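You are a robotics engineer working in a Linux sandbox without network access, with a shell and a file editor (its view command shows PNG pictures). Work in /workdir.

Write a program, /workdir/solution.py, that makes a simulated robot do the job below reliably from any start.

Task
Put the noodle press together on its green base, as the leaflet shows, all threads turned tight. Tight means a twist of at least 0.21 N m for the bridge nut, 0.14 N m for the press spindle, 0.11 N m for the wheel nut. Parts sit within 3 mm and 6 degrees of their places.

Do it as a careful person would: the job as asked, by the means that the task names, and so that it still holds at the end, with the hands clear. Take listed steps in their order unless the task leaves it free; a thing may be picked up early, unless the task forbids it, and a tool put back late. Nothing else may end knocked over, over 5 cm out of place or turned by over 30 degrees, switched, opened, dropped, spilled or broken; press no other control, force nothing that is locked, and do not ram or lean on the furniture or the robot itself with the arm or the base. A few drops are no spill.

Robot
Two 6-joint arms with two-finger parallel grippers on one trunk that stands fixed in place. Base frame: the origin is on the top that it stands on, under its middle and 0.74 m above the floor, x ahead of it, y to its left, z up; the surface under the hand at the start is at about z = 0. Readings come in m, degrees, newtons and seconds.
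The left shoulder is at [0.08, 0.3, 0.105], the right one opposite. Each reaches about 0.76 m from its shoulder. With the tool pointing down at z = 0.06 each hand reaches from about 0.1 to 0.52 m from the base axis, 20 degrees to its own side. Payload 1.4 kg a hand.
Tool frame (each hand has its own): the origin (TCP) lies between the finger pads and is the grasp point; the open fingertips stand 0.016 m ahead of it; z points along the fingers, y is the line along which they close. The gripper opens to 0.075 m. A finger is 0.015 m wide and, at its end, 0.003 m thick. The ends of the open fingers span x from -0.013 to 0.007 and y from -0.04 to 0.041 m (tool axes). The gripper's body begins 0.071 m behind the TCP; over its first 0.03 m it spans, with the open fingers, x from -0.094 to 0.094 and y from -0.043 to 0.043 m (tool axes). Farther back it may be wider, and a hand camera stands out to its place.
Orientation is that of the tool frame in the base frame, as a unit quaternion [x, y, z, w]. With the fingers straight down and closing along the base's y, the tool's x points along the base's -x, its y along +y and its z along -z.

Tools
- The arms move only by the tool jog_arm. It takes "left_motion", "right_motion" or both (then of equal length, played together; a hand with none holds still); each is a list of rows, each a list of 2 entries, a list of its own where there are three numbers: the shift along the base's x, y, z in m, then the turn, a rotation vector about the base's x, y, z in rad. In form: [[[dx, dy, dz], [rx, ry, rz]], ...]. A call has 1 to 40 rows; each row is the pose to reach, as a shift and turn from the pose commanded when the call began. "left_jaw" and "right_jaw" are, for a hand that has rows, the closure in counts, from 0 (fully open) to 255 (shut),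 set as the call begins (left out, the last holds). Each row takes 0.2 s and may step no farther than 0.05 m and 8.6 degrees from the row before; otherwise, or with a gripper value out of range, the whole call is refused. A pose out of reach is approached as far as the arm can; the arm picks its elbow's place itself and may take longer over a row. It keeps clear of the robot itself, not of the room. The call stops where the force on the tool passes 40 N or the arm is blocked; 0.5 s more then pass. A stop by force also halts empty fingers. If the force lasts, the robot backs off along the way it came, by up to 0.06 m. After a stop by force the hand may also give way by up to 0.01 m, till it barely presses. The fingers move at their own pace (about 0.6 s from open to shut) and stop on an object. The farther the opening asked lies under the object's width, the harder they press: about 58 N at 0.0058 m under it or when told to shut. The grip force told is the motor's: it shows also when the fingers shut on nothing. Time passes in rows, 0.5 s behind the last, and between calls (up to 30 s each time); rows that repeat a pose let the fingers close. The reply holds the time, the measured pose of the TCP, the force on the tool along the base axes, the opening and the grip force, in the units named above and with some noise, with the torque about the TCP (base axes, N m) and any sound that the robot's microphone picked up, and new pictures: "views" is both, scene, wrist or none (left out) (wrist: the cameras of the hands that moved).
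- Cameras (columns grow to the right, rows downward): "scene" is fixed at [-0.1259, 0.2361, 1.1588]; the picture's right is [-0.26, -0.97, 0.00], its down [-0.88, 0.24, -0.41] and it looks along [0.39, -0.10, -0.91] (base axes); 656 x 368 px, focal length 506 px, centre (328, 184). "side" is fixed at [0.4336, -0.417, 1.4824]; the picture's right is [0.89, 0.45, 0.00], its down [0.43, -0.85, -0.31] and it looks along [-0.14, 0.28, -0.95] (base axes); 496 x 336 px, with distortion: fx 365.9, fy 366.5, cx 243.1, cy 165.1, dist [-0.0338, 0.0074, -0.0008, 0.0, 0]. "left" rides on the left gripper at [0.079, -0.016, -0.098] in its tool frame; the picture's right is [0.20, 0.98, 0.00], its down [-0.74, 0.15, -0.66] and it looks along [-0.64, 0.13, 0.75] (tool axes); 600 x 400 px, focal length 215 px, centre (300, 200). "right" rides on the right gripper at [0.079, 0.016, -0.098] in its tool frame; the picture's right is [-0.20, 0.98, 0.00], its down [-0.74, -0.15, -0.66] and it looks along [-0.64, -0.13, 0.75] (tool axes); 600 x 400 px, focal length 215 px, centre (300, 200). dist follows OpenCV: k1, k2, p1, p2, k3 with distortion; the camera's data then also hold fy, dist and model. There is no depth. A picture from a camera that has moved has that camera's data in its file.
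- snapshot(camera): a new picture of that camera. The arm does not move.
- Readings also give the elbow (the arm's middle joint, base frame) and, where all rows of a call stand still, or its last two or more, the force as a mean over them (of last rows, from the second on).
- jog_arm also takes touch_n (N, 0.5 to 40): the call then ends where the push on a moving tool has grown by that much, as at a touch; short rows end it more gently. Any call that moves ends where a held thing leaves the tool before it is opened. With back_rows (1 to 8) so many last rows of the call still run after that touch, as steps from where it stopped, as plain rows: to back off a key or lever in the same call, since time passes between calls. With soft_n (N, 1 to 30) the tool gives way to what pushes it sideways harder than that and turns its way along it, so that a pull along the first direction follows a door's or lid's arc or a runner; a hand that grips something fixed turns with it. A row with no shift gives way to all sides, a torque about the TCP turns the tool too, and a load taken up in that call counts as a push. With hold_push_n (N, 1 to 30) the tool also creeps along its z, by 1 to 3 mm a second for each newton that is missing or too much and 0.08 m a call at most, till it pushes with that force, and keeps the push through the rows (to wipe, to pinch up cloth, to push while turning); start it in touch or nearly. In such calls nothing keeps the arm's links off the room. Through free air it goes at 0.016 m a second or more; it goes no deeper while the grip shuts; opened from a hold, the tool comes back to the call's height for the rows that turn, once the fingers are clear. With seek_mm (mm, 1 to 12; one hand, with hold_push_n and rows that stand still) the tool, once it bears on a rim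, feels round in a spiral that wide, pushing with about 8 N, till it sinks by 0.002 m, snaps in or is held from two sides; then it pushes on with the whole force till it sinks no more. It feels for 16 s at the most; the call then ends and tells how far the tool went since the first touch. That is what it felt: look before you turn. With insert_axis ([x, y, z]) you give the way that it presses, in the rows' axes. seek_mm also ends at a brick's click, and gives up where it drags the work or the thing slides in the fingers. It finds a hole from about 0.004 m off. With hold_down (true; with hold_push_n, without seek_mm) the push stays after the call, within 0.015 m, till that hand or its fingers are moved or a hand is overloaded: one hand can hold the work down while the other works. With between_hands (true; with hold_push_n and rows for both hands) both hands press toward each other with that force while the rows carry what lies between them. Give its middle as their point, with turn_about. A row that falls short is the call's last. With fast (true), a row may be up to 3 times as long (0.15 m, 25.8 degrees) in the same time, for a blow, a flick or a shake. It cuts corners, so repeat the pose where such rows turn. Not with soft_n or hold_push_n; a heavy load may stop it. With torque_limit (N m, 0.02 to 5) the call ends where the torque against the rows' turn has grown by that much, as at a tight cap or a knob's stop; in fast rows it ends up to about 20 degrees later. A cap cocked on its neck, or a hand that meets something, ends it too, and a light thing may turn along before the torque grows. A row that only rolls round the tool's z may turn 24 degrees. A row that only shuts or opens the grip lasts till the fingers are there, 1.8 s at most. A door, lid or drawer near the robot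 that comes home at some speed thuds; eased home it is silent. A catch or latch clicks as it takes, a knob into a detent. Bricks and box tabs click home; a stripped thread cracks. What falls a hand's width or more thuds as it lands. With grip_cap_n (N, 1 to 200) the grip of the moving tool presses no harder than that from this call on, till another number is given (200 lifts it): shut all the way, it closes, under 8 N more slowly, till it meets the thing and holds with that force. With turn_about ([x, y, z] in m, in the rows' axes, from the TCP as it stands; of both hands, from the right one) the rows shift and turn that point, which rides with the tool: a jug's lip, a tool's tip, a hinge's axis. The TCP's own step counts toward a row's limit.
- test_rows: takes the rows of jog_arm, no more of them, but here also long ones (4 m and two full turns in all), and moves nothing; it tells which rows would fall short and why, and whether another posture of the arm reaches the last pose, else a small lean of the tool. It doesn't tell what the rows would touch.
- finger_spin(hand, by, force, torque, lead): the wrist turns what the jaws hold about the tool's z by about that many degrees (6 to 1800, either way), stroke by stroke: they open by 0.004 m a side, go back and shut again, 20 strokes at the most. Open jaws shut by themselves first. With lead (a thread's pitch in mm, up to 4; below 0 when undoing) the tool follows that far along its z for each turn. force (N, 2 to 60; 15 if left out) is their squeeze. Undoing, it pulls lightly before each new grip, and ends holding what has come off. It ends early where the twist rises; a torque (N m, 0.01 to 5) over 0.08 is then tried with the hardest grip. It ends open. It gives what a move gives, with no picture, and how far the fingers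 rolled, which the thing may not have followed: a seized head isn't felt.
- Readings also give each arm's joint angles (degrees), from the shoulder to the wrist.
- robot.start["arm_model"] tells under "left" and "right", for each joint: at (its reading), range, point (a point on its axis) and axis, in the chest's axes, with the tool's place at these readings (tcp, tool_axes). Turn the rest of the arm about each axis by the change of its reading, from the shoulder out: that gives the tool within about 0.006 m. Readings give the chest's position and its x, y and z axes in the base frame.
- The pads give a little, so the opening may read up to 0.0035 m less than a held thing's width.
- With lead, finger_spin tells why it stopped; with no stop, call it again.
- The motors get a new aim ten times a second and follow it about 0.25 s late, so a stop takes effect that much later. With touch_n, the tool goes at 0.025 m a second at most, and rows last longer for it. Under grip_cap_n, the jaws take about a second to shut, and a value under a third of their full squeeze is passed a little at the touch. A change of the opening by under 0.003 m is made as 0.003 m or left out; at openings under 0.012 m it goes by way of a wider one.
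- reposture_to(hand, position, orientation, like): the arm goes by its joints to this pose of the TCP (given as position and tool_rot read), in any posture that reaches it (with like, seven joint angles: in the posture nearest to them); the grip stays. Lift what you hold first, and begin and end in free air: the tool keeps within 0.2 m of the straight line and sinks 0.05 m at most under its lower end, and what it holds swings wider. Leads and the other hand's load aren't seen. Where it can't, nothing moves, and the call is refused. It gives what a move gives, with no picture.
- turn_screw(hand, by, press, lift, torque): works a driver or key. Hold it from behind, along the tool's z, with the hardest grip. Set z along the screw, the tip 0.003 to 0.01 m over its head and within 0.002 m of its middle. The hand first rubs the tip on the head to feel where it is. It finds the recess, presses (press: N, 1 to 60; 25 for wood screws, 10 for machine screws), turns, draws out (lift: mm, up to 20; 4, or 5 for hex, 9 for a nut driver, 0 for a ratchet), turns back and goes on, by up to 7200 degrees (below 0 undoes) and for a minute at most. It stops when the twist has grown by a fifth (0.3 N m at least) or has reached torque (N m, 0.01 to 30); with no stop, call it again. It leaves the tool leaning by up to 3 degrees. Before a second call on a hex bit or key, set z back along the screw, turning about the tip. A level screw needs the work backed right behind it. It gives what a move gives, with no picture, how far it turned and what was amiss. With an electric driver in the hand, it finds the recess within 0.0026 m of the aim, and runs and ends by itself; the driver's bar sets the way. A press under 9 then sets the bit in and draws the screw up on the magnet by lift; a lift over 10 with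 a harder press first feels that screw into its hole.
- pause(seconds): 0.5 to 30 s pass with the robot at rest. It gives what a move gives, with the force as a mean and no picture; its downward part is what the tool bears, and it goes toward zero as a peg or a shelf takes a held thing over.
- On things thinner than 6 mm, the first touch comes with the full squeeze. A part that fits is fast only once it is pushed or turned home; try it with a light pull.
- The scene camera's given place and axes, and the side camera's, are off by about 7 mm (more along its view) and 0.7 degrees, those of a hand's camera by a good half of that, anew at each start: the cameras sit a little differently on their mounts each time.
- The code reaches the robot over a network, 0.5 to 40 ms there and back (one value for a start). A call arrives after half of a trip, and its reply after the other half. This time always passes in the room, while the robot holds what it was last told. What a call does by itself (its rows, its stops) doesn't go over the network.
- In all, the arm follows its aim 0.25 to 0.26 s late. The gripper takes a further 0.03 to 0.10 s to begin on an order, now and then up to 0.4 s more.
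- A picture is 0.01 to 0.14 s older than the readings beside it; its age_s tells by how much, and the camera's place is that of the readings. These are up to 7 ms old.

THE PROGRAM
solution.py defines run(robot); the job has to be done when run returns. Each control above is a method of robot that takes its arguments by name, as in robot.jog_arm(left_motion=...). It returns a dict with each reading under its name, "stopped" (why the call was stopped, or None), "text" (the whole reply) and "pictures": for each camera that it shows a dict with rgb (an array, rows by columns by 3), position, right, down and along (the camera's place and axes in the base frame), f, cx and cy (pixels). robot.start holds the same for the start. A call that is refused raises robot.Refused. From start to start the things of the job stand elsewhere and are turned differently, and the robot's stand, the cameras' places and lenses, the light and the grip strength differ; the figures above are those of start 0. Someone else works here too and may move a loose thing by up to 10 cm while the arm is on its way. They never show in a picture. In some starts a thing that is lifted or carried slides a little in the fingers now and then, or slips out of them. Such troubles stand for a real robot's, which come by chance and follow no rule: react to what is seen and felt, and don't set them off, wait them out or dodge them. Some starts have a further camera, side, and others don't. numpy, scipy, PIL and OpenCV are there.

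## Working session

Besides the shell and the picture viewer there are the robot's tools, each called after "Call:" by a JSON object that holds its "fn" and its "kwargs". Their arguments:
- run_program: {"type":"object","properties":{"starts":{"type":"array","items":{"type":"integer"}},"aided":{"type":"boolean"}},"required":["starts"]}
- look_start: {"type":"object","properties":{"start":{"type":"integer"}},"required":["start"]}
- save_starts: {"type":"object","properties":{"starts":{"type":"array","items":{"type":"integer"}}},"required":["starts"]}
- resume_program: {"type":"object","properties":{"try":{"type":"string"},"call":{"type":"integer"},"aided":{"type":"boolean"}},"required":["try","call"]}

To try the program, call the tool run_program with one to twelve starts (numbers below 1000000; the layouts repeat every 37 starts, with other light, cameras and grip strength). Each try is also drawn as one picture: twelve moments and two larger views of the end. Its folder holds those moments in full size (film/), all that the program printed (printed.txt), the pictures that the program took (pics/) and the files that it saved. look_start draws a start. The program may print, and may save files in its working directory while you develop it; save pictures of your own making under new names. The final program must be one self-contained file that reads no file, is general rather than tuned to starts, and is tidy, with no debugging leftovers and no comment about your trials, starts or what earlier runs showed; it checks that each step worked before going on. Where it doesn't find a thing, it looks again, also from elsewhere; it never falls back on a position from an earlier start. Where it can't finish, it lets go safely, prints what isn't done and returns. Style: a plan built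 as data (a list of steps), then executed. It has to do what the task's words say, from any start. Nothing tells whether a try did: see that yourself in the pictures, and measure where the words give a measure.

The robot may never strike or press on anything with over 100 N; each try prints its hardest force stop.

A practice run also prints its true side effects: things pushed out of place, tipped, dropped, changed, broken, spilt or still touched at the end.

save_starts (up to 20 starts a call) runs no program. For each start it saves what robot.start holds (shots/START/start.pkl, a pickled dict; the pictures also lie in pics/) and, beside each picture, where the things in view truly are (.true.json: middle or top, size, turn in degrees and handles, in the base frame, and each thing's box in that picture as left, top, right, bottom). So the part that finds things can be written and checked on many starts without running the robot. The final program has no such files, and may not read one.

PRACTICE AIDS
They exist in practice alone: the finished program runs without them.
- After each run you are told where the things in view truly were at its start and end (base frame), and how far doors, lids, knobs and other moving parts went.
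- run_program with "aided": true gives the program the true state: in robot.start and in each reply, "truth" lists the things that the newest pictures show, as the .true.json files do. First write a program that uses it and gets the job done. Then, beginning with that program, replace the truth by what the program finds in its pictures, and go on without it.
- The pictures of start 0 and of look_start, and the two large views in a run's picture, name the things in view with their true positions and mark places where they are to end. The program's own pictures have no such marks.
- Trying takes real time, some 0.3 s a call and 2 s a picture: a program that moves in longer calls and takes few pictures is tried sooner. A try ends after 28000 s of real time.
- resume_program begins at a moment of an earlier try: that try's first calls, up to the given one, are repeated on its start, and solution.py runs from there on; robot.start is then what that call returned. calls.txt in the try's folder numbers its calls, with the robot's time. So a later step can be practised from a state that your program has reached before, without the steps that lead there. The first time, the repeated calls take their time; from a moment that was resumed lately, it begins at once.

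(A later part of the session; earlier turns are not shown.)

Call:
{"fn": "run_program", "kwargs": {"starts": [206,207,208,209,210,211,212,213,214,215,216,217]}}

```text
start 206: the program ran to its end; ended at 2518 s after 1007 calls; force stops 0; side effects: none; picture: runs/071_start206/film.png
truly, at the start (base frame, m): drip pan middle [0.218, 0.329, 0.009], turned 176.0 degrees; noodle sieve middle [0.237, 0.499, 0.013], turned -123.0 degrees; barrel yoke middle [0.432, 0.511, 0.008], turned 73.0 degrees; noodle die middle [0.199, 0.065, 0.007], turned 146.0 degrees; dough barrel middle [0.343, -0.213, 0.03], turned 134.0 degrees; wooden plunger middle [0.353, -0.298, 0.04], turned 74.0 degrees; thrust pad middle [0.288, 0.005, 0.009], turned -138.0 degrees; press bridge middle [0.433, 0.332, 0.012], turned -161.0 degrees; short pillar middle [0.167, 0.142, 0.028], turned 109.0 degrees; tall pillar middle [0.535, 0.051, 0.05], turned -107.0 degrees; short pillar middle [0.234, 0.178, 0.028], turned 115.0 degrees; tall pillar middle [0.552, -0.062, 0.05], turned -109.0 degrees; hand wheel middle [0.192, 0.635, 0.006], turned 176.0 degrees; bridge nut middle [0.326, -0.053, 0.01], turned 53.0 degrees; bridge nut middle [0.543, 0.131, 0.01], turned 106.0 degrees; press spindle middle [0.136, -0.177, 0.013], turned 86.0 degrees
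truly, at the end (base frame, m): drip pan middle [0.361, 0.149, 0.027], turned 158.0 degrees; noodle sieve middle [0.361, 0.149, 0.034], turned 152.0 degrees; barrel yoke middle [0.36, 0.149, 0.081], turned -90.0 degrees; noodle die middle [0.36, 0.15, 0.09], turned -144.0 degrees; dough barrel middle [0.36, 0.151, 0.116], turned -166.0 degrees; wooden plunger middle [0.36, 0.151, 0.126], turned 100.0 degrees; thrust pad middle [0.36, 0.151, 0.167], turned -106.0 degrees; press bridge middle [0.359, 0.15, 0.195], turned -90.0 degrees; short pillar middle [0.36, 0.068, 0.045], turned 80.0 degrees; tall pillar middle [0.36, 0.231, 0.133], turned -57.0 degrees; short pillar middle [0.361, 0.231, 0.045], turned 175.0 degrees; tall pillar middle [0.36, 0.068, 0.133], turned -79.0 degrees; hand wheel middle [0.359, 0.15, 0.231], turned 127.0 degrees; bridge nut middle [0.36, 0.068, 0.207], turned 104.0 degrees; bridge nut middle [0.36, 0.232, 0.207], turned -173.0 degrees; press spindle middle [0.359, 0.15, 0.212], turned -104.0 degrees
barrel yoke: it isn't where it was
hand wheel: it isn't where it was
hand wheel: it doesn't sit in its place
hand wheel: it isn't where it was
hand wheel: it isn't where it was
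hand wheel: it isn't where it was
hand wheel: it isn't where it was
hand wheel: it isn't where it was
hand wheel: it isn't where it was
hand wheel: it isn't where it was
hand wheel: it isn't where it was
hand wheel: it isn't where it was
hand wheel: it slipped out of the fingers

start 207: the program ran to its end; ended at 2420 s after 1029 calls; force stops 0; side effects: none; picture: runs/071_start207/film.png
truly, at the start (base frame, m): drip pan middle [0.175, 0.231, 0.009], turned -174.0 degrees; noodle sieve middle [0.159, 0.42, 0.013], turned 0.0 degrees; barrel yoke middle [0.38, 0.295, 0.008], turned -89.0 degrees; noodle die middle [0.13, -0.179, 0.007], turned 44.0 degrees; dough barrel middle [0.192, -0.036, 0.03], turned 76.0 degrees; wooden plunger middle [0.22, -0.278, 0.04], turned 144.0 degrees; thrust pad middle [0.477, -0.122, 0.009], turned 122.0 degrees; press bridge middle [0.609, 0.319, 0.012], turned -72.0 degrees; short pillar middle [0.209, 0.117, 0.028], turned -172.0 degrees; tall pillar middle [0.425, -0.108, 0.05], turned -103.0 degrees; short pillar middle [0.248, -0.171, 0.028], turned 149.0 degrees; tall pillar middle [0.468, -0.079, 0.05], turned -81.0 degrees; hand wheel middle [0.477, 0.531, 0.006], turned 46.0 degrees; bridge nut middle [0.329, -0.401, 0.01], turned -149.0 degrees; bridge nut middle [0.469, -0.386, 0.01], turned -105.0 degrees; press spindle middle [0.439, -0.485, 0.013], turned -26.0 degrees
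truly, at the end (base frame, m): drip pan middle [0.361, 0.051, 0.027], turned -128.0 degrees; noodle sieve middle [0.361, 0.051, 0.034], turned 169.0 degrees; barrel yoke middle [0.361, 0.05, 0.081], turned -90.0 degrees; noodle die middle [0.36, 0.05, 0.09], turned -175.0 degrees; dough barrel middle [0.36, 0.05, 0.116], turned 87.0 degrees; wooden plunger middle [0.36, 0.05, 0.126], turned -150.0 degrees; thrust pad middle [0.359, 0.05, 0.167], turned 81.0 degrees; press bridge middle [0.359, 0.05, 0.195], turned -90.0 degrees; short pillar middle [0.361, 0.132, 0.045], turned 178.0 degrees; tall pillar middle [0.359, -0.032, 0.133], turned -90.0 degrees; short pillar middle [0.36, -0.033, 0.045], turned 149.0 degrees; tall pillar middle [0.361, 0.132, 0.133], turned -26.0 degrees; hand wheel middle [0.359, 0.05, 0.231], turned 35.0 degrees; bridge nut middle [0.36, -0.032, 0.207], turned -56.0 degrees; bridge nut middle [0.36, 0.132, 0.207], turned -17.0 degrees; press spindle middle [0.359, 0.05, 0.212], turned -34.0 degrees
press spindle: it doesn't go in
hand wheel: it isn't where it was
hand wheel: it slipped out of the fingers

start 208: the program ran to its end; ended at 2337 s after 905 calls; force stops 0; side effects: none; picture: runs/071_start208/film.png
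truly, at the start (base frame, m): drip pan middle [0.232, 0.38, 0.009], turned -93.0 degrees; noodle sieve middle [0.225, 0.54, 0.013], turned 122.0 degrees; barrel yoke middle [0.406, 0.396, 0.008], turned -107.0 degrees; noodle die middle [0.223, 0.15, 0.007], turned 91.0 degrees; dough barrel middle [0.142, -0.118, 0.03], turned -175.0 degrees; wooden plunger middle [0.146, 0.144, 0.04], turned 62.0 degrees; thrust pad middle [0.452, -0.332, 0.009], turned -6.0 degrees; press bridge middle [0.523, 0.526, 0.012], turned -93.0 degrees; short pillar middle [0.537, -0.264, 0.028], turned 159.0 degrees; tall pillar middle [0.515, 0.041, 0.05], turned -92.0 degrees; short pillar middle [0.385, -0.301, 0.028], turned 88.0 degrees; tall pillar middle [0.385, -0.018, 0.05], turned -99.0 degrees; hand wheel middle [0.363, 0.602, 0.006], turned 8.0 degrees; bridge nut middle [0.609, -0.079, 0.01], turned -27.0 degrees; bridge nut middle [0.469, 0.043, 0.01], turned 164.0 degrees; press spindle middle [0.245, -0.338, 0.013], turned -163.0 degrees
truly, at the end (base frame, m): drip pan middle [0.359, 0.151, 0.027], turned 123.0 degrees; noodle sieve middle [0.359, 0.151, 0.034], turned 23.0 degrees; barrel yoke middle [0.359, 0.149, 0.081], turned 90.0 degrees; noodle die middle [0.36, 0.15, 0.09], turned 93.0 degrees; dough barrel middle [0.36, 0.15, 0.116], turned -67.0 degrees; wooden plunger middle [0.361, 0.15, 0.126], turned 70.0 degrees; thrust pad middle [0.36, 0.15, 0.167], turned 36.0 degrees; press bridge middle [0.36, 0.151, 0.195], turned -90.0 degrees; short pillar middle [0.36, 0.232, 0.045], turned 175.0 degrees; tall pillar middle [0.361, 0.232, 0.133], turned -33.0 degrees; short pillar middle [0.36, 0.067, 0.045], turned 107.0 degrees; tall pillar middle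 [0.36, 0.068, 0.133], turned -91.0 degrees; hand wheel middle [0.359, 0.151, 0.231], turned -49.0 degrees; bridge nut middle [0.36, 0.068, 0.207], turned 41.0 degrees; bridge nut middle [0.36, 0.232, 0.207], turned 153.0 degrees; press spindle middle [0.36, 0.151, 0.212], turned 125.0 degrees
short pillar: it slipped out of the fingers
press spindle: it slipped out of the fingers

start 209: the program ran to its end; ended at 2259 s after 890 calls; force stops 0; side effects: none; picture: runs/071_start209/film.png
truly, at the start (base frame, m): drip pan middle [0.245, 0.213, 0.009], turned 68.0 degrees; noodle sieve middle [0.217, 0.357, 0.013], turned -13.0 degrees; barrel yoke middle [0.391, 0.237, 0.008], turned -80.0 degrees; noodle die middle [0.213, 0.079, 0.007], turned -3.0 degrees; dough barrel middle [0.206, -0.359, 0.03], turned 151.0 degrees; wooden plunger middle [0.232, -0.087, 0.04], turned -13.0 degrees; thrust pad middle [0.379, -0.41, 0.009], turned -87.0 degrees; press bridge middle [0.488, 0.16, 0.012], turned 93.0 degrees; short pillar middle [0.535, -0.158, 0.028], turned -155.0 degrees; tall pillar middle [0.36, -0.239, 0.05], turned -106.0 degrees; short pillar middle [0.183, -0.502, 0.028], turned -178.0 degrees; tall pillar middle [0.351, -0.292, 0.05], turned -102.0 degrees; hand wheel middle [0.608, 0.415, 0.006], turned -124.0 degrees; bridge nut middle [0.267, -0.255, 0.01], turned 77.0 degrees; bridge nut middle [0.44, -0.395, 0.01], turned -150.0 degrees; press spindle middle [0.134, -0.16, 0.013], turned 69.0 degrees
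truly, at the end (base frame, m): drip pan middle [0.361, 0.001, 0.027], turned 16.0 degrees; noodle sieve middle [0.36, 0.0, 0.034], turned -40.0 degrees; barrel yoke middle [0.36, 0.0, 0.081], turned -90.0 degrees; noodle die middle [0.36, 0.0, 0.09], turned -63.0 degrees; dough barrel middle [0.359, 0.0, 0.116], turned -142.0 degrees; wooden plunger middle [0.36, 0.0, 0.126], turned -15.0 degrees; thrust pad middle [0.36, -0.001, 0.167], turned -37.0 degrees; press bridge middle [0.359, -0.001, 0.195], turned 90.0 degrees; short pillar middle [0.36, 0.082, 0.045], turned -126.0 degrees; tall pillar middle [0.361, 0.081, 0.133], turned -75.0 degrees; short pillar middle [0.361, -0.082, 0.045], turned -129.0 degrees; tall pillar middle [0.36, -0.081, 0.133], turned -62.0 degrees; hand wheel middle [0.359, -0.001, 0.231], turned -117.0 degrees; bridge nut middle [0.36, 0.082, 0.207], turned 149.0 degrees; bridge nut middle [0.36, -0.082, 0.207], turned -64.0 degrees; press spindle middle [0.359, -0.001, 0.212], turned -57.0 degrees

start 210: the program ran to its end; ended at 2332 s after 1000 calls; force stops 0; side effects: none; picture: runs/071_start210/film.png
truly, at the start (base frame, m): drip pan middle [0.175, -0.045, 0.009], turned 23.0 degrees; noodle sieve middle [0.25, 0.16, 0.013], turned 37.0 degrees; barrel yoke middle [0.194, 0.356, 0.008], turned 94.0 degrees; noodle die middle [0.194, -0.203, 0.007], turned -102.0 degrees; dough barrel middle [0.376, -0.224, 0.03], turned 173.0 degrees; wooden plunger middle [0.162, -0.41, 0.04], turned 99.0 degrees; thrust pad middle [0.454, -0.578, 0.009], turned 82.0 degrees; press bridge middle [0.554, 0.17, 0.012], turned 11.0 degrees; short pillar middle [0.541, -0.407, 0.028], turned 49.0 degrees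; tall pillar middle [0.482, -0.152, 0.05], turned -92.0 degrees; short pillar middle [0.311, -0.291, 0.028], turned -149.0 degrees; tall pillar middle [0.446, -0.274, 0.05], turned -79.0 degrees; hand wheel middle [0.467, 0.414, 0.006], turned -39.0 degrees; bridge nut middle [0.326, -0.446, 0.01], turned -26.0 degrees; bridge nut middle [0.334, -0.357, 0.01], turned 150.0 degrees; press spindle middle [0.393, -0.351, 0.013], turned 98.0 degrees
truly, at the end (base frame, m): drip pan middle [0.361, -0.049, 0.027], turned 51.0 degrees; noodle sieve middle [0.361, -0.05, 0.034], turned 22.0 degrees; barrel yoke middle [0.36, -0.05, 0.081], turned 89.0 degrees; noodle die middle [0.36, -0.05, 0.09], turned -92.0 degrees; dough barrel middle [0.36, -0.049, 0.116], turned 173.0 degrees; wooden plunger middle [0.36, -0.049, 0.126], turned 146.0 degrees; thrust pad middle [0.36, -0.049, 0.167], turned 142.0 degrees; press bridge middle [0.36, -0.05, 0.195], turned -90.0 degrees; short pillar middle [0.361, -0.132, 0.045], turned 67.0 degrees; tall pillar middle [0.36, 0.032, 0.133], turned -72.0 degrees; short pillar middle [0.361, 0.032, 0.045], turned -119.0 degrees; tall pillar middle [0.36, -0.132, 0.133], turned -48.0 degrees; hand wheel middle [0.36, -0.05, 0.231], turned -82.0 degrees; bridge nut middle [0.36, -0.132, 0.207], turned 68.0 degrees; bridge nut middle [0.36, 0.032, 0.207], turned -117.0 degrees; press spindle middle [0.36, -0.05, 0.212], turned -80.0 degrees
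noodle sieve: it isn't where it was
barrel yoke: it slipped out of the fingers

start 211: the program ran to its end; ended at 2299 s after 920 calls; force stops 0; side effects: none; picture: runs/071_start211/film.png
truly, at the start (base frame, m): drip pan middle [0.237, 0.451, 0.009], turned -97.0 degrees; noodle sieve middle [0.089, 0.479, 0.013], turned 179.0 degrees; barrel yoke middle [0.445, 0.513, 0.008], turned -118.0 degrees; noodle die middle [0.305, 0.084, 0.007], turned -18.0 degrees; dough barrel middle [0.209, 0.144, 0.03], turned -76.0 degrees; wooden plunger middle [0.272, -0.2, 0.04], turned 3.0 degrees; thrust pad middle [0.392, -0.046, 0.009], turned -25.0 degrees; press bridge middle [0.494, 0.287, 0.012], turned -72.0 degrees; short pillar middle [0.209, 0.335, 0.028], turned 107.0 degrees; tall pillar middle [0.463, 0.15, 0.05], turned -89.0 degrees; short pillar middle [0.252, -0.112, 0.028], turned -51.0 degrees; tall pillar middle [0.434, 0.069, 0.05], turned -81.0 degrees; hand wheel middle [0.33, 0.689, 0.006], turned 89.0 degrees; bridge nut middle [0.374, -0.11, 0.01], turned 102.0 degrees; bridge nut middle [0.129, 0.048, 0.01], turned -123.0 degrees; press spindle middle [0.509, 0.114, 0.013], turned -88.0 degrees
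truly, at the end (base frame, m): drip pan middle [0.361, 0.25, 0.027], turned -164.0 degrees; noodle sieve middle [0.36, 0.25, 0.034], turned 78.0 degrees; barrel yoke middle [0.361, 0.251, 0.081], turned 90.0 degrees; noodle die middle [0.36, 0.25, 0.09], turned 12.0 degrees; dough barrel middle [0.359, 0.251, 0.116], turned -56.0 degrees; wooden plunger middle [0.36, 0.25, 0.126], turned 61.0 degrees; thrust pad middle [0.36, 0.25, 0.167], turned -4.0 degrees; press bridge middle [0.359, 0.25, 0.195], turned -90.0 degrees; short pillar middle [0.36, 0.333, 0.045], turned 27.0 degrees; tall pillar middle [0.361, 0.332, 0.133], turned 10.0 degrees; short pillar middle [0.36, 0.168, 0.045], turned -12.0 degrees; tall pillar middle [0.359, 0.168, 0.133], turned -91.0 degrees; hand wheel middle [0.359, 0.25, 0.231], turned 94.0 degrees; bridge nut middle [0.36, 0.168, 0.207], turned 163.0 degrees; bridge nut middle [0.36, 0.332, 0.207], turned -70.0 degrees; press spindle middle [0.359, 0.25, 0.212], turned -132.0 degrees
noodle sieve: it isn't where it was
press spindle: it doesn't sit in its place

start 212: the program ran to its end; ended at 2497 s after 1043 calls; force stops 0; side effects: none; picture: runs/071_start212/film.png
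truly, at the start (base frame, m): drip pan middle [0.317, 0.37, 0.009], turned 139.0 degrees; noodle sieve middle [0.469, 0.537, 0.013], turned -122.0 degrees; barrel yoke middle [0.646, 0.322, 0.008], turned -136.0 degrees; noodle die middle [0.475, -0.023, 0.007], turned 67.0 degrees; dough barrel middle [0.419, -0.252, 0.03], turned 36.0 degrees; wooden plunger middle [0.102, 0.027, 0.04], turned 49.0 degrees; thrust pad middle [0.326, -0.011, 0.009], turned 3.0 degrees; press bridge middle [0.677, 0.183, 0.012], turned -138.0 degrees; short pillar middle [0.382, 0.276, 0.028], turned -125.0 degrees; tall pillar middle [0.236, 0.003, 0.05], turned -135.0 degrees; short pillar middle [0.027, -0.093, 0.028], turned -135.0 degrees; tall pillar middle [0.375, -0.121, 0.05], turned -122.0 degrees; hand wheel middle [0.808, 0.445, 0.006], turned -168.0 degrees; bridge nut middle [0.183, -0.083, 0.01], turned 134.0 degrees; bridge nut middle [0.338, -0.242, 0.01], turned 142.0 degrees; press spindle middle [0.52, 0.035, 0.013], turned 83.0 degrees
truly, at the end (base frame, m): drip pan middle [0.432, 0.135, 0.027], turned 158.0 degrees; noodle sieve middle [0.432, 0.135, 0.034], turned -117.0 degrees; barrel yoke middle [0.431, 0.135, 0.081], turned -135.0 degrees; noodle die middle [0.431, 0.134, 0.09], turned 52.0 degrees; dough barrel middle [0.432, 0.135, 0.116], turned 60.0 degrees; wooden plunger middle [0.432, 0.134, 0.126], turned 126.0 degrees; thrust pad middle [0.432, 0.135, 0.167], turned 44.0 degrees; press bridge middle [0.431, 0.134, 0.195], turned -135.0 degrees; short pillar middle [0.49, 0.193, 0.045], turned -140.0 degrees; tall pillar middle [0.489, 0.192, 0.133], turned -87.0 degrees; short pillar middle [0.374, 0.076, 0.045], turned -1.0 degrees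; tall pillar middle [0.374, 0.076, 0.133], turned 104.0 degrees; hand wheel middle [0.431, 0.134, 0.231], turned -162.0 degrees; bridge nut middle [0.489, 0.192, 0.207], turned -137.0 degrees; bridge nut middle [0.373, 0.076, 0.207], turned -125.0 degrees; press spindle middle [0.431, 0.134, 0.212], turned 91.0 degrees
wooden plunger: it isn't where it was
tall pillar: it slipped out of the fingers
bridge nut: the arm was stopped on its way
press spindle: it doesn't sit in its place
hand wheel: it isn't where it was
hand wheel: it isn't where it was
hand wheel: it isn't where it was

start 213: the program ran to its end; ended at 2400 s after 972 calls; force stops 0; side effects: none; picture: runs/071_start213/film.png
truly, at the start (base frame, m): drip pan middle [0.176, 0.219, 0.009], turned -10.0 degrees; noodle sieve middle [0.216, 0.411, 0.013], turned 86.0 degrees; barrel yoke middle [0.406, 0.295, 0.008], turned -109.0 degrees; noodle die middle [0.212, -0.446, 0.007], turned -20.0 degrees; dough barrel middle [0.189, -0.168, 0.03], turned -131.0 degrees; wooden plunger middle [0.506, -0.069, 0.04], turned -172.0 degrees; thrust pad middle [0.242, -0.308, 0.009], turned 5.0 degrees; press bridge middle [0.547, 0.387, 0.012], turned 120.0 degrees; short pillar middle [0.472, 0.117, 0.028], turned -112.0 degrees; tall pillar middle [0.444, -0.13, 0.05], turned -76.0 degrees; short pillar middle [0.338, -0.109, 0.028], turned -160.0 degrees; tall pillar middle [0.385, -0.143, 0.05], turned -111.0 degrees; hand wheel middle [0.372, 0.605, 0.006], turned 109.0 degrees; bridge nut middle [0.426, -0.439, 0.01], turned -124.0 degrees; bridge nut middle [0.497, -0.18, 0.01], turned 58.0 degrees; press spindle middle [0.496, 0.021, 0.013], turned 41.0 degrees
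truly, at the end (base frame, m): drip pan middle [0.361, 0.049, 0.027], turned 56.0 degrees; noodle sieve middle [0.361, 0.049, 0.034], turned 31.0 degrees; barrel yoke middle [0.361, 0.049, 0.081], turned -90.0 degrees; noodle die middle [0.36, 0.05, 0.09], turned 60.0 degrees; dough barrel middle [0.36, 0.05, 0.116], turned -40.0 degrees; wooden plunger middle [0.36, 0.049, 0.126], turned 169.0 degrees; thrust pad middle [0.36, 0.049, 0.167], turned 86.0 degrees; press bridge middle [0.36, 0.05, 0.195], turned 90.0 degrees; tall pillar middle [0.361, 0.132, 0.133], turned -16.0 degrees; short pillar middle [0.36, -0.032, 0.045], turned -170.0 degrees; tall pillar middle [0.36, -0.032, 0.133], turned -92.0 degrees; hand wheel middle [0.36, 0.05, 0.231], turned 51.0 degrees; bridge nut middle [0.36, -0.032, 0.207], turned -21.0 degrees; bridge nut middle [0.36, 0.132, 0.207], turned 110.0 degrees; press spindle middle [0.36, 0.05, 0.212], turned -78.0 degrees; wheel nut middle [0.36, 0.05, 0.245], turned 141.0 degrees
bridge nut: it slipped out of the fingers
bridge nut: it slipped out of the fingers

start 214: the program ran to its end; ended at 2358 s after 997 calls; force stops 0; side effects: none; picture: runs/071_start214/film.png
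truly, at the start (base frame, m): drip pan middle [0.125, 0.056, 0.009], turned 85.0 degrees; noodle sieve middle [0.192, 0.231, 0.013], turned -121.0 degrees; barrel yoke middle [0.392, 0.232, 0.008], turned -82.0 degrees; noodle die middle [0.301, -0.266, 0.007], turned 129.0 degrees; dough barrel middle [0.204, -0.135, 0.03], turned 167.0 degrees; wooden plunger middle [0.303, -0.47, 0.04], turned -42.0 degrees; thrust pad middle [0.322, -0.361, 0.009], turned 32.0 degrees; press bridge middle [0.545, 0.245, 0.012], turned 102.0 degrees; short pillar middle [0.127, -0.051, 0.028], turned 70.0 degrees; tall pillar middle [0.394, -0.253, 0.05], turned -95.0 degrees; short pillar middle [0.48, -0.134, 0.028], turned -152.0 degrees; tall pillar middle [0.467, -0.225, 0.05], turned -77.0 degrees; hand wheel middle [0.5, 0.469, 0.006], turned 109.0 degrees; bridge nut middle [0.508, -0.307, 0.01], turned -160.0 degrees; bridge nut middle [0.125, -0.231, 0.01], turned 142.0 degrees; press spindle middle [0.438, -0.459, 0.013], turned 174.0 degrees
truly, at the end (base frame, m): drip pan middle [0.36, -0.051, 0.027], turned 43.0 degrees; noodle sieve middle [0.361, -0.052, 0.034], turned -86.0 degrees; barrel yoke middle [0.36, -0.049, 0.081], turned -90.0 degrees; noodle die middle [0.359, -0.05, 0.09], turned 119.0 degrees; dough barrel middle [0.359, -0.05, 0.116], turned 167.0 degrees; wooden plunger middle [0.359, -0.05, 0.126], turned 37.0 degrees; thrust pad middle [0.36, -0.049, 0.167], turned 73.0 degrees; press bridge middle [0.36, -0.051, 0.195], turned 90.0 degrees; short pillar middle [0.361, -0.132, 0.045], turned 99.0 degrees; tall pillar middle [0.36, -0.132, 0.133], turned -76.0 degrees; short pillar middle [0.361, 0.032, 0.045], turned -131.0 degrees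; tall pillar middle [0.361, 0.032, 0.133], turned -47.0 degrees; hand wheel middle [0.359, -0.051, 0.231], turned 139.0 degrees; bridge nut middle [0.36, -0.132, 0.207], turned -102.0 degrees; bridge nut middle [0.36, 0.032, 0.207], turned -73.0 degrees; press spindle middle [0.36, -0.051, 0.212], turned -96.0 degrees
barrel yoke: it doesn't go in
press bridge: it doesn't go in
bridge nut: the arm was stopped on its way

start 215: the program ran to its end; ended at 2462 s after 1009 calls; force stops 0; side effects: none; picture: runs/071_start215/film.png
truly, at the start (base frame, m): drip pan middle [0.154, 0.001, 0.009], turned 73.0 degrees; noodle sieve middle [0.429, 0.095, 0.013], turned 129.0 degrees; barrel yoke middle [0.546, 0.312, 0.008], turned 92.0 degrees; noodle die middle [0.067, -0.494, 0.007], turned -168.0 degrees; dough barrel middle [0.27, -0.365, 0.03], turned -99.0 degrees; wooden plunger middle [0.172, -0.402, 0.04], turned -20.0 degrees; thrust pad middle [0.297, -0.545, 0.009], turned 45.0 degrees; press bridge middle [0.38, 0.211, 0.012], turned -177.0 degrees; short pillar middle [0.499, -0.041, 0.028], turned 118.0 degrees; tall pillar middle [0.483, -0.273, 0.05], turned -59.0 degrees; short pillar middle [0.284, -0.451, 0.028], turned 160.0 degrees; tall pillar middle [0.365, -0.447, 0.05], turned -62.0 degrees; hand wheel middle [0.349, 0.381, 0.006], turned -96.0 degrees; bridge nut middle [0.545, -0.627, 0.01], turned 105.0 degrees; bridge nut middle [0.179, -0.246, 0.01], turned 160.0 degrees; press spindle middle [0.321, -0.651, 0.013], turned -173.0 degrees
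truly, at the end (base frame, m): drip pan middle [0.361, -0.15, 0.027], turned 44.0 degrees; noodle sieve middle [0.361, -0.15, 0.034], turned 80.0 degrees; barrel yoke middle [0.36, -0.149, 0.081], turned 90.0 degrees; noodle die middle [0.36, -0.15, 0.09], turned -49.0 degrees; dough barrel middle [0.361, -0.15, 0.116], turned -48.0 degrees; wooden plunger middle [0.36, -0.15, 0.126], turned 97.0 degrees; thrust pad middle [0.359, -0.15, 0.167], turned 119.0 degrees; press bridge middle [0.36, -0.15, 0.195], turned 90.0 degrees; short pillar middle [0.361, -0.068, 0.045], turned 107.0 degrees; tall pillar middle [0.36, -0.067, 0.133], turned -38.0 degrees; short pillar middle [0.361, -0.232, 0.045], turned -131.0 degrees; tall pillar middle [0.36, -0.233, 0.133], turned -24.0 degrees; hand wheel middle [0.36, -0.15, 0.231], turned -132.0 degrees; bridge nut middle [0.36, -0.232, 0.207], turned -174.0 degrees; bridge nut middle [0.36, -0.068, 0.207], turned -94.0 degrees; press spindle middle [0.36, -0.15, 0.212], turned -83.0 degrees
noodle sieve: it isn't where it was
press bridge: it slipped out of the fingers
bridge nut: it slipped out of the fingers

start 216: the program ran to its end; ended at 2351 s after 971 calls; force stops 0; side effects: none; picture: runs/071_start216/film.png
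truly, at the start (base frame, m): drip pan middle [0.335, 0.283, 0.009], turned -108.0 degrees; noodle sieve middle [0.452, 0.541, 0.013], turned 130.0 degrees; barrel yoke middle [0.663, 0.309, 0.008], turned -136.0 degrees; noodle die middle [0.125, 0.102, 0.007], turned -114.0 degrees; dough barrel middle [0.23, 0.001, 0.03], turned 73.0 degrees; wooden plunger middle [0.101, -0.098, 0.04], turned -106.0 degrees; thrust pad middle [0.433, -0.251, 0.009], turned -1.0 degrees; press bridge middle [0.732, 0.255, 0.012], turned 34.0 degrees; short pillar middle [0.553, 0.082, 0.028], turned 49.0 degrees; tall pillar middle [0.325, -0.027, 0.05], turned -107.0 degrees; short pillar middle [0.388, -0.188, 0.028], turned 4.0 degrees; tall pillar middle [0.294, -0.096, 0.05], turned -127.0 degrees; hand wheel middle [0.51, 0.37, 0.006], turned -121.0 degrees; bridge nut middle [0.29, 0.055, 0.01], turned -156.0 degrees; bridge nut middle [0.15, -0.293, 0.01], turned -72.0 degrees; press spindle middle [0.21, -0.199, 0.013], turned -36.0 degrees
truly, at the end (base frame, m): drip pan middle [0.432, 0.134, 0.027], turned -67.0 degrees; noodle sieve middle [0.432, 0.134, 0.034], turned 125.0 degrees; barrel yoke middle [0.431, 0.135, 0.081], turned -135.0 degrees; noodle die middle [0.431, 0.134, 0.09], turned -90.0 degrees; dough barrel middle [0.432, 0.134, 0.116], turned 88.0 degrees; wooden plunger middle [0.432, 0.134, 0.126], turned -14.0 degrees; thrust pad middle [0.431, 0.134, 0.167], turned 25.0 degrees; press bridge middle [0.431, 0.134, 0.195], turned 45.0 degrees; short pillar middle [0.489, 0.193, 0.045], turned -14.0 degrees; tall pillar middle [0.489, 0.192, 0.133], turned -72.0 degrees; short pillar middle [0.373, 0.077, 0.045], turned 28.0 degrees; tall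 pillar middle [0.374, 0.076, 0.133], turned -105.0 degrees; hand wheel middle [0.431, 0.134, 0.231], turned -125.0 degrees; bridge nut middle [0.489, 0.192, 0.207], turned -81.0 degrees; bridge nut middle [0.373, 0.076, 0.207], turned 47.0 degrees; press spindle middle [0.431, 0.134, 0.212], turned -77.0 degrees
barrel yoke: it can't be set down as it is held
bridge nut: it slipped out of the fingers
hand wheel: it isn't where it was

start 217: the program ran to its end; ended at 2320 s after 871 calls; force stops 0; side effects: none; picture: runs/071_start217/film.png
truly, at the start (base frame, m): drip pan middle [0.22, -0.013, 0.009], turned -138.0 degrees; noodle sieve middle [0.124, 0.154, 0.013], turned 64.0 degrees; barrel yoke middle [0.38, 0.03, 0.008], turned -95.0 degrees; noodle die middle [0.181, -0.139, 0.007], turned 114.0 degrees; dough barrel middle [0.474, -0.759, 0.03], turned -146.0 degrees; wooden plunger middle [0.307, -0.41, 0.04], turned 161.0 degrees; thrust pad middle [0.234, -0.689, 0.009], turned -161.0 degrees; press bridge middle [0.48, -0.077, 0.012], turned -97.0 degrees; short pillar middle [0.3, -0.478, 0.028], turned 84.0 degrees; tall pillar middle [0.492, -0.361, 0.05], turned -103.0 degrees; short pillar middle [0.187, -0.246, 0.028], turned -70.0 degrees; tall pillar middle [0.427, -0.439, 0.05], turned -109.0 degrees; hand wheel middle [0.426, 0.215, 0.006], turned 77.0 degrees; bridge nut middle [0.584, -0.482, 0.01], turned -76.0 degrees; bridge nut middle [0.046, -0.524, 0.01], turned -149.0 degrees; press spindle middle [0.38, -0.606, 0.013], turned -100.0 degrees
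truly, at the end (base frame, m): drip pan middle [0.36, -0.249, 0.027], turned 82.0 degrees; noodle sieve middle [0.359, -0.25, 0.034], turned 56.0 degrees; barrel yoke middle [0.361, -0.25, 0.081], turned -90.0 degrees; noodle die middle [0.361, -0.251, 0.09], turned 75.0 degrees; dough barrel middle [0.36, -0.251, 0.116], turned -96.0 degrees; wooden plunger middle [0.36, -0.25, 0.126], turned -160.0 degrees; thrust pad middle [0.36, -0.25, 0.167], turned -89.0 degrees; press bridge middle [0.36, -0.25, 0.195], turned -90.0 degrees; short pillar middle [0.361, -0.332, 0.045], turned 97.0 degrees; tall pillar middle [0.36, -0.167, 0.133], turned -113.0 degrees; short pillar middle [0.361, -0.168, 0.045], turned -61.0 degrees; tall pillar middle [0.36, -0.332, 0.133], turned -112.0 degrees; hand wheel middle [0.36, -0.25, 0.231], turned 52.0 degrees; bridge nut middle [0.36, -0.168, 0.207], turned 7.0 degrees; bridge nut middle [0.36, -0.332, 0.207], turned 36.0 degrees; press spindle middle [0.36, -0.25, 0.212], turned -112.0 degrees
```

```bash
cd /workdir; cat dev/ends.py; python dev/ends.py 071; ls runs/071_start206 | head; ls runs/071_start206/pics | wc -l
```

```text
# ends.py NNN : the last wrist pictures of each try, cropped round the red wheel
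import sys,glob,cv2,numpy as np
ims=[]
for d in sorted(glob.glob(f'/workdir/runs/{sys.argv[1]}_start*')):
    if len(sys.argv)>2 and d.split('start')[1] not in sys.argv[2:]: continue
    F=sorted(glob.glob(d+'/pics/*.png'),key=lambda f:int(f.split('/')[-1].split('_')[0]))[-2:];best=None
    for f in F:
        im=cv2.imread(f);b,g,r=[im[...,i].astype(int) for i in range(3)];m=np.uint8((r>1.9*g)&(r>1.9*b)&(r>50))
        n,lab,st,c=cv2.connectedComponentsWithStats(cv2.dilate(m,np.ones((9,9))))
        if n>1:
            i=1+st[1:,4].argmax();cx,cy=c[i]
            if best is None or st[i,4]<best[0]: best=st[i,4],im,cx,cy
    if best is None: continue
    _,im,cx,cy=best;x=int(np.clip(cx-120,0,360));y=int(np.clip(cy-60,0,160))
    o=cv2.resize(im[y:y+240,x:x+240],(320,320),interpolation=cv2.INTER_CUBIC);cv2.putText(o,d.split('start')[1],(4,18),0,.7,(0,255,255),2);ims.append(o)
while len(ims)%4: ims.append(0*ims[0])
cv2.imwrite('/workdir/v/a.png',np.vstack([np.hstack(ims[i:i+4]) for i in range(0,len(ims),4)]))
calls.txt
film
film.png
pics
printed.txt
solution.py
590
```

View /workdir/v/a.png

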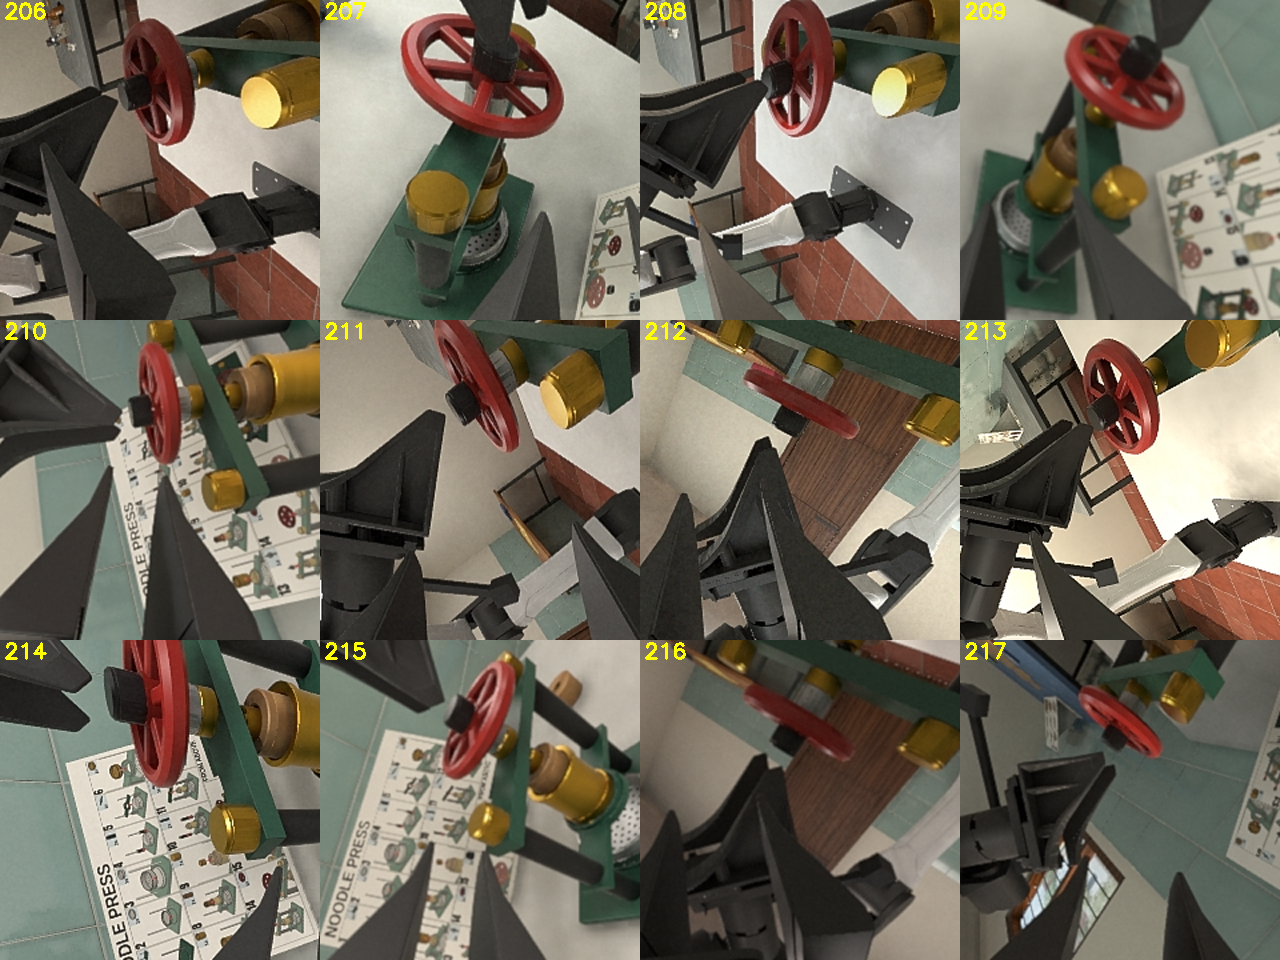

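View /workdir/runs/071_start206/film.png

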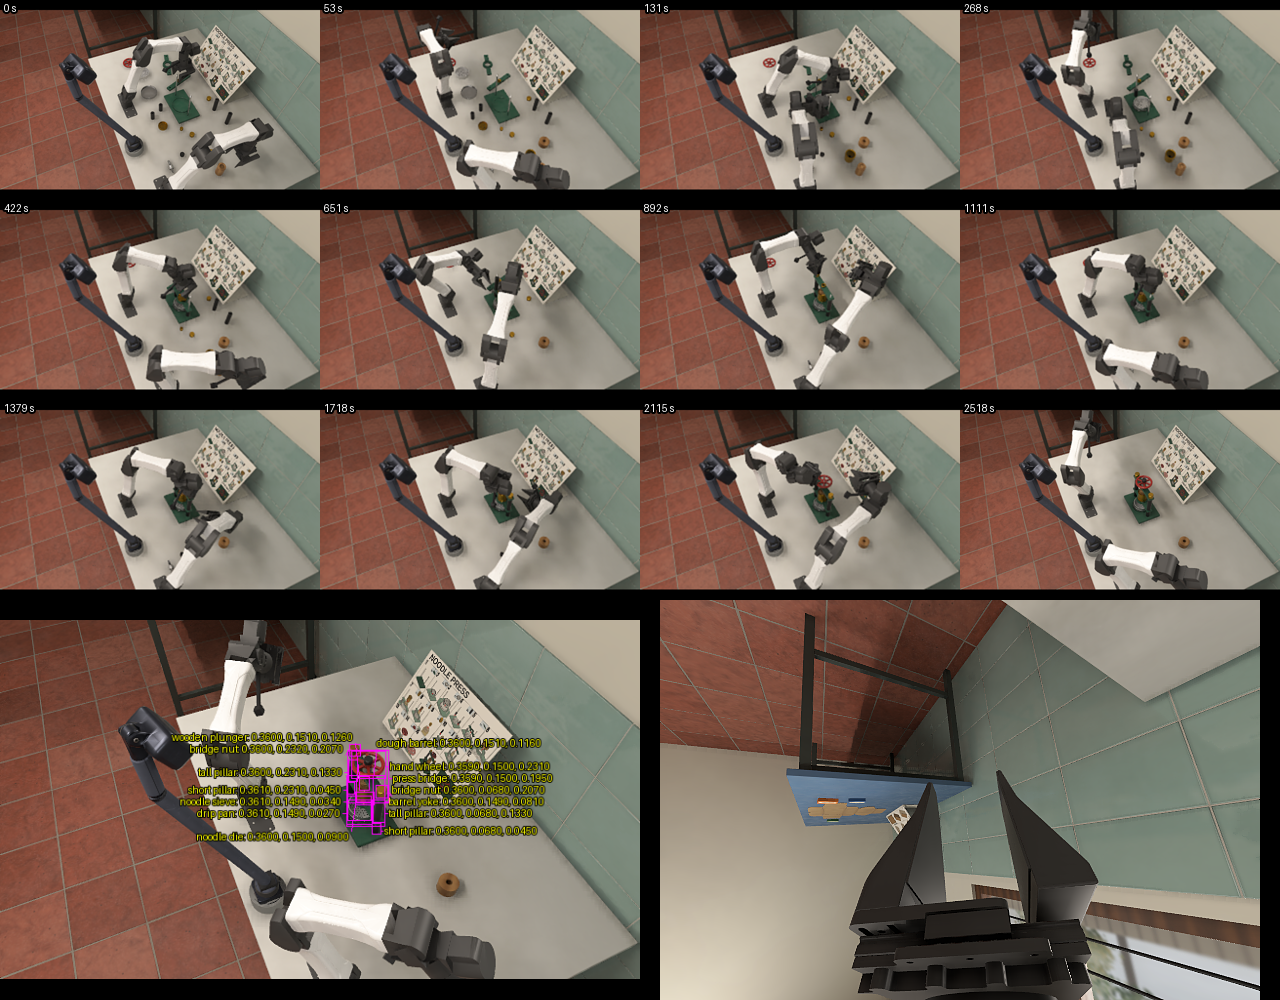

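```bash
cd /workdir && ls runs/071_start206/pics | grep png | awk -F_ '$1>=780' | tr '\n' ' '; grep -n "" runs/071_start206/calls.txt | awk '$2>1600 && $2<2250' | awk -F: '{print $2}' | awk '{printf "%s@%d%s ", $1,$2,($4=="jog_arm"?"":":"$4)}'; ls runs/071_start206/film
```

```text
1000_left.png 1000_right.png 1009_left.png 1009_right.png 1071_left.png 1071_right.png 784_left.png 784_right.png 838_left.png 838_right.png 843_left.png 845_left.png 849_left.png 851_left.png 857_left.png 861_left.png 861_right.png 863_left.png 863_right.png 874_left.png 874_right.png 878_left.png 878_right.png 882_left.png 882_right.png 886_left.png 890_left.png 890_right.png 894_left.png 898_left.png 898_right.png 902_left.png 907_left.png 907_right.png 911_left.png 915_left.png 915_right.png 919_left.png 923_left.png 923_right.png 927_left.png 931_left.png 931_right.png 935_left.png 939_left.png 939_right.png 943_left.png 948_left.png 948_right.png 952_left.png 956_left.png 956_right.png 960_left.png 962_left.png 968_left.png 968_right.png 973_left.png 975_left.png 981_left.png 985_left.png 985_right.png 987_left.png 987_right.png 993_left.png 993_right.png 994_left.png 994_right.png 721@1601 722@1602 723@1607 724@1612 725@1613 726@1615 727@1615 728@1616 729@1625 730@1630 731@1631 732@1641 733@1646 734@1656 735@1661 736@1670 737@1675 738@1684 739@1689 740@1698 741@1703 742@1713 743@1718 744@1726 745@1731 746@1741 747@1746 748@1754 749@1759 750@1767 751@1772 752@1782 753@1787 754@1796 755@1801 756@1809 757@1813 758@1823 759@1828 760@1837 761@1842 762@1851 763@1856 764@1858 765@1859 766@1862 767@1864 768@1867 769@1869 770@1872 771@1874 772@1877 773@1878 774@1879 775@1880 776@1881 777@1883 778@1888 779@1889 780@1894 781@1895 782@1897 783@1897 784@1899 785@1900 786@1901 787@1902 788@1904 789@1904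 790@1906 791@1907 792@1908 793@1909 794@1910 795@1916 796@1921 797@1922 798@1923 799@1924 800@1925 801@1927 802@1928 803@1929 804@1930 805@1931 806@1932 807@1932 808@1933 809@1934 810@1935 811@1935 812@1938 813@1938 814@1940 815@1941 816@1943 817@1946 818@1951 819@1951 820@1957 821@1958 822@1961 823@1962 824@1963 825@1966 826@1971 827@1972 828@1978 829@1979 830@1982 831@1982 832@1984 833@1987 834@1992 835@1993 836@1999 837@2000 838@2003 839@2003 840@2004 841@2008 842@2013 843@2013 844@2019 845@2020 846@2023 847@2024 848@2025 849@2028 850@2033 851@2033 852@2039 853@2040 854@2044 855@2044 856@2045 857@2048 858@2054 859@2054 860@2060 861@2061 862@2064 863@2065 864@2066 865@2069 866@2074 867@2075 868@2081 869@2081 870@2084 871@2085 872@2086 873@2089 874@2094 875@2095 876@2101 877@2102 878@2105 879@2105 880@2106 881@2110 882@2115 883@2116 884@2121 885@2122 886@2125 887@2126 888@2127 889@2130 890@2135 891@2136 892@2142 893@2142 894@2146 895@2146 896@2148 897@2149 898@2150 899@2151 900@2153 901@2156 902@2161 903@2162 904@2168 905@2168:test_rows 906@2169 907@2172 908@2173 909@2174 910@2175 911@2177 912@2177 913@2178 914@2179 915@2181 916@2181 917@2187 918@2192 919@2193 920@2194 921@2196 922@2197 923@2198 924@2200 925@2201 926@2201 927@2202 928@2203 929@2204 930@2210 931@2211 932@2212 933@2213 934@2214 935@2215 936@2217 937@2221 938@2223 939@2224 940@2229 941@2234 942@2236 943@2237 944@2239 945@2239 946@2248 00_0s.png
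01_53s.png
02_131s.png
03_268s.png
04_422s.png
05_651s.png
06_892s.png
07_1111s.png
08_1379s.png
09_1718s.png
10_2115s.png
11_2518s.png
```

```bash
cd /workdir && grep -n "def align_spokes" -A28 src/40_find.py; grep -n "hand wheel" src/*.py; grep -n "def symmetries" -A14 src/*.py
```

```text
300:def align_spokes(world, views, wheel):
301-    """Turns the wheel's frame so that a spoke lies along its x."""
302-    angles, wave = np.arange(120) * 3 * DEG, 0
303-    ring = np.c_[np.cos(angles), np.sin(angles), 0 * angles + 0.25] * 26 * MM
304-    for view in views:
305-        seen = carry(inverse(world.camera_at(view)[0]) @ world.thing_at(wheel, view.stances)[0], ring)
306-        pixels = view.project(seen)
307-        red = likeness("red", sample(view.rgb, pixels[None]))[0]
308-        wave += ((red - 0.4) * view.is_open(pixels) * np.exp(6j * angles) / length(seen) ** 2).sum()
309-    wheel.anchor = wheel.anchor @ turn(2, np.angle(wave) / 6)
310-
311-
312-def end_for_end(kind, pose):
313-    """The pose of a thing that takes the same room the other way round."""
314-    piece = max(SHAPES[kind], key=lambda piece: piece.radius)
315-    return pose @ shift(z=piece.low + piece.high if kind in LYING else height_of(kind)) @ turn(1, np.pi)
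316-
317-
318-def mark_vote(world, view, thing):
319-    """How strongly a view speaks for (above 0) or against the thing's opening being at the end where it is believed."""
320-    (radius, on_top), top = MARKS[thing.kind], height_of(thing.kind)
321-    seen = inverse(world.camera_at(view)[0]) @ world.pose(thing)
322-    eye = inverse(seen)[:3, 3]
323-    sees_top, angles = eye[2] > top / 2, np.arange(24) * 15 * DEG
324-    end = sees_top * top * UP
325-    rings = np.array([radius - 0.002, radius + 0.002])[:, None, None] * np.c_[np.cos(angles), np.sin(angles), 0 * angles]
326-    pixels = view.project(carry(seen, (end + rings).reshape(-1, 3))).reshape(2, -1, 2)
327-    shown = view.is_open(pixels).all(0)
328-    if shown.mean() < 0.6:
src/20_shapes.py:38:    "hand wheel": [tube("red", 45.5, 0, 11.6, 4.3, bore=36)],
src/40_find.py:6:STOCK = {"base": 1, "barrel yoke": 1, "press bridge": 1, "hand wheel": 1, "dough barrel": 1, "noodle die": 1,
src/40_find.py:11:LOW = BARS | {"hand wheel"}
src/60_plan.py:86:    "hand wheel": holds(9.5, 22, 2.5, (35, 42, 25, 0, -20), radius=40.7),
src/60_plan.py:100:    "hand wheel": hooks(-21, -12, 7, (46, 52, 58), (10, 20, 30, 40, 50), (90, -90)),
src/60_plan.py:104:FOLDS = {"barrel yoke": 2, "press bridge": 2, "hand wheel": 6}
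src/70_job.py:25:    Step("hand wheel", 0, "press spindle", 247, 225, 9),
src/70_job.py:102:        align_spokes(world, world.kept, world.the("hand wheel"))
src/70_job.py:130:            if thing.kind == "hand wheel" and not thing.holder and (support > 0.3 or changed):
src/60_plan.py:126:def symmetries(kind, steps=36):
src/60_plan.py-127-    count = FOLDS.get(kind, steps)
src/60_plan.py-128-    return turn(2, np.arange(count) * 2 * np.pi / count)
src/60_plan.py-129-
src/60_plan.py-130-
src/60_plan.py-131-def comfort(space, tools, rise, turning=False, slant=0.3):
src/60_plan.py-132-    """How well the tool takes each pose and moves straight up from it, with a liking for much room and a straight wrist.
src/60_plan.py-133-
src/60_plan.py-134-    Poses at which the fingers' line of closing slants more than allowed are out of the question.
src/60_plan.py-135-    So is turning with the wrist bent almost square, where its axes line up.
src/60_plan.py-136-    """
src/60_plan.py-137-    ease = np.where(np.abs(tools[..., 2, 1]) < slant, 1.0, 0.0)
src/60_plan.py-138-    if turning:
src/60_plan.py-139-        ease *= np.abs(space.joints(tools)[..., 4]) < 72 * DEG
src/60_plan.py-140-    for height in np.roll(np.linspace(0, rise, int(rise / 0.04) + 2), 1):
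```

```bash
cd /workdir && python - <<'E'
import cv2,numpy as np
N=['843_left','845_left','857_left','863_left','863_right','874_left','878_left','878_right','882_left','882_right','886_left','890_left','894_left','902_left','911_left','919_left','952_left','960_left','962_left','968_left','968_right','973_left','975_left','987_left']
ims=[]
for n in N:
    im=cv2.resize(cv2.imread(f'runs/071_start206/pics/{n}.png'),(360,240),interpolation=cv2.INTER_AREA);cv2.putText(im,n,(4,18),0,.6,(0,255,255),2);ims.append(im)
cv2.imwrite('v/a.png',np.vstack([np.hstack(ims[i:i+4]) for i in range(0,len(ims),4)]))
E
```

```text
(no output)
```

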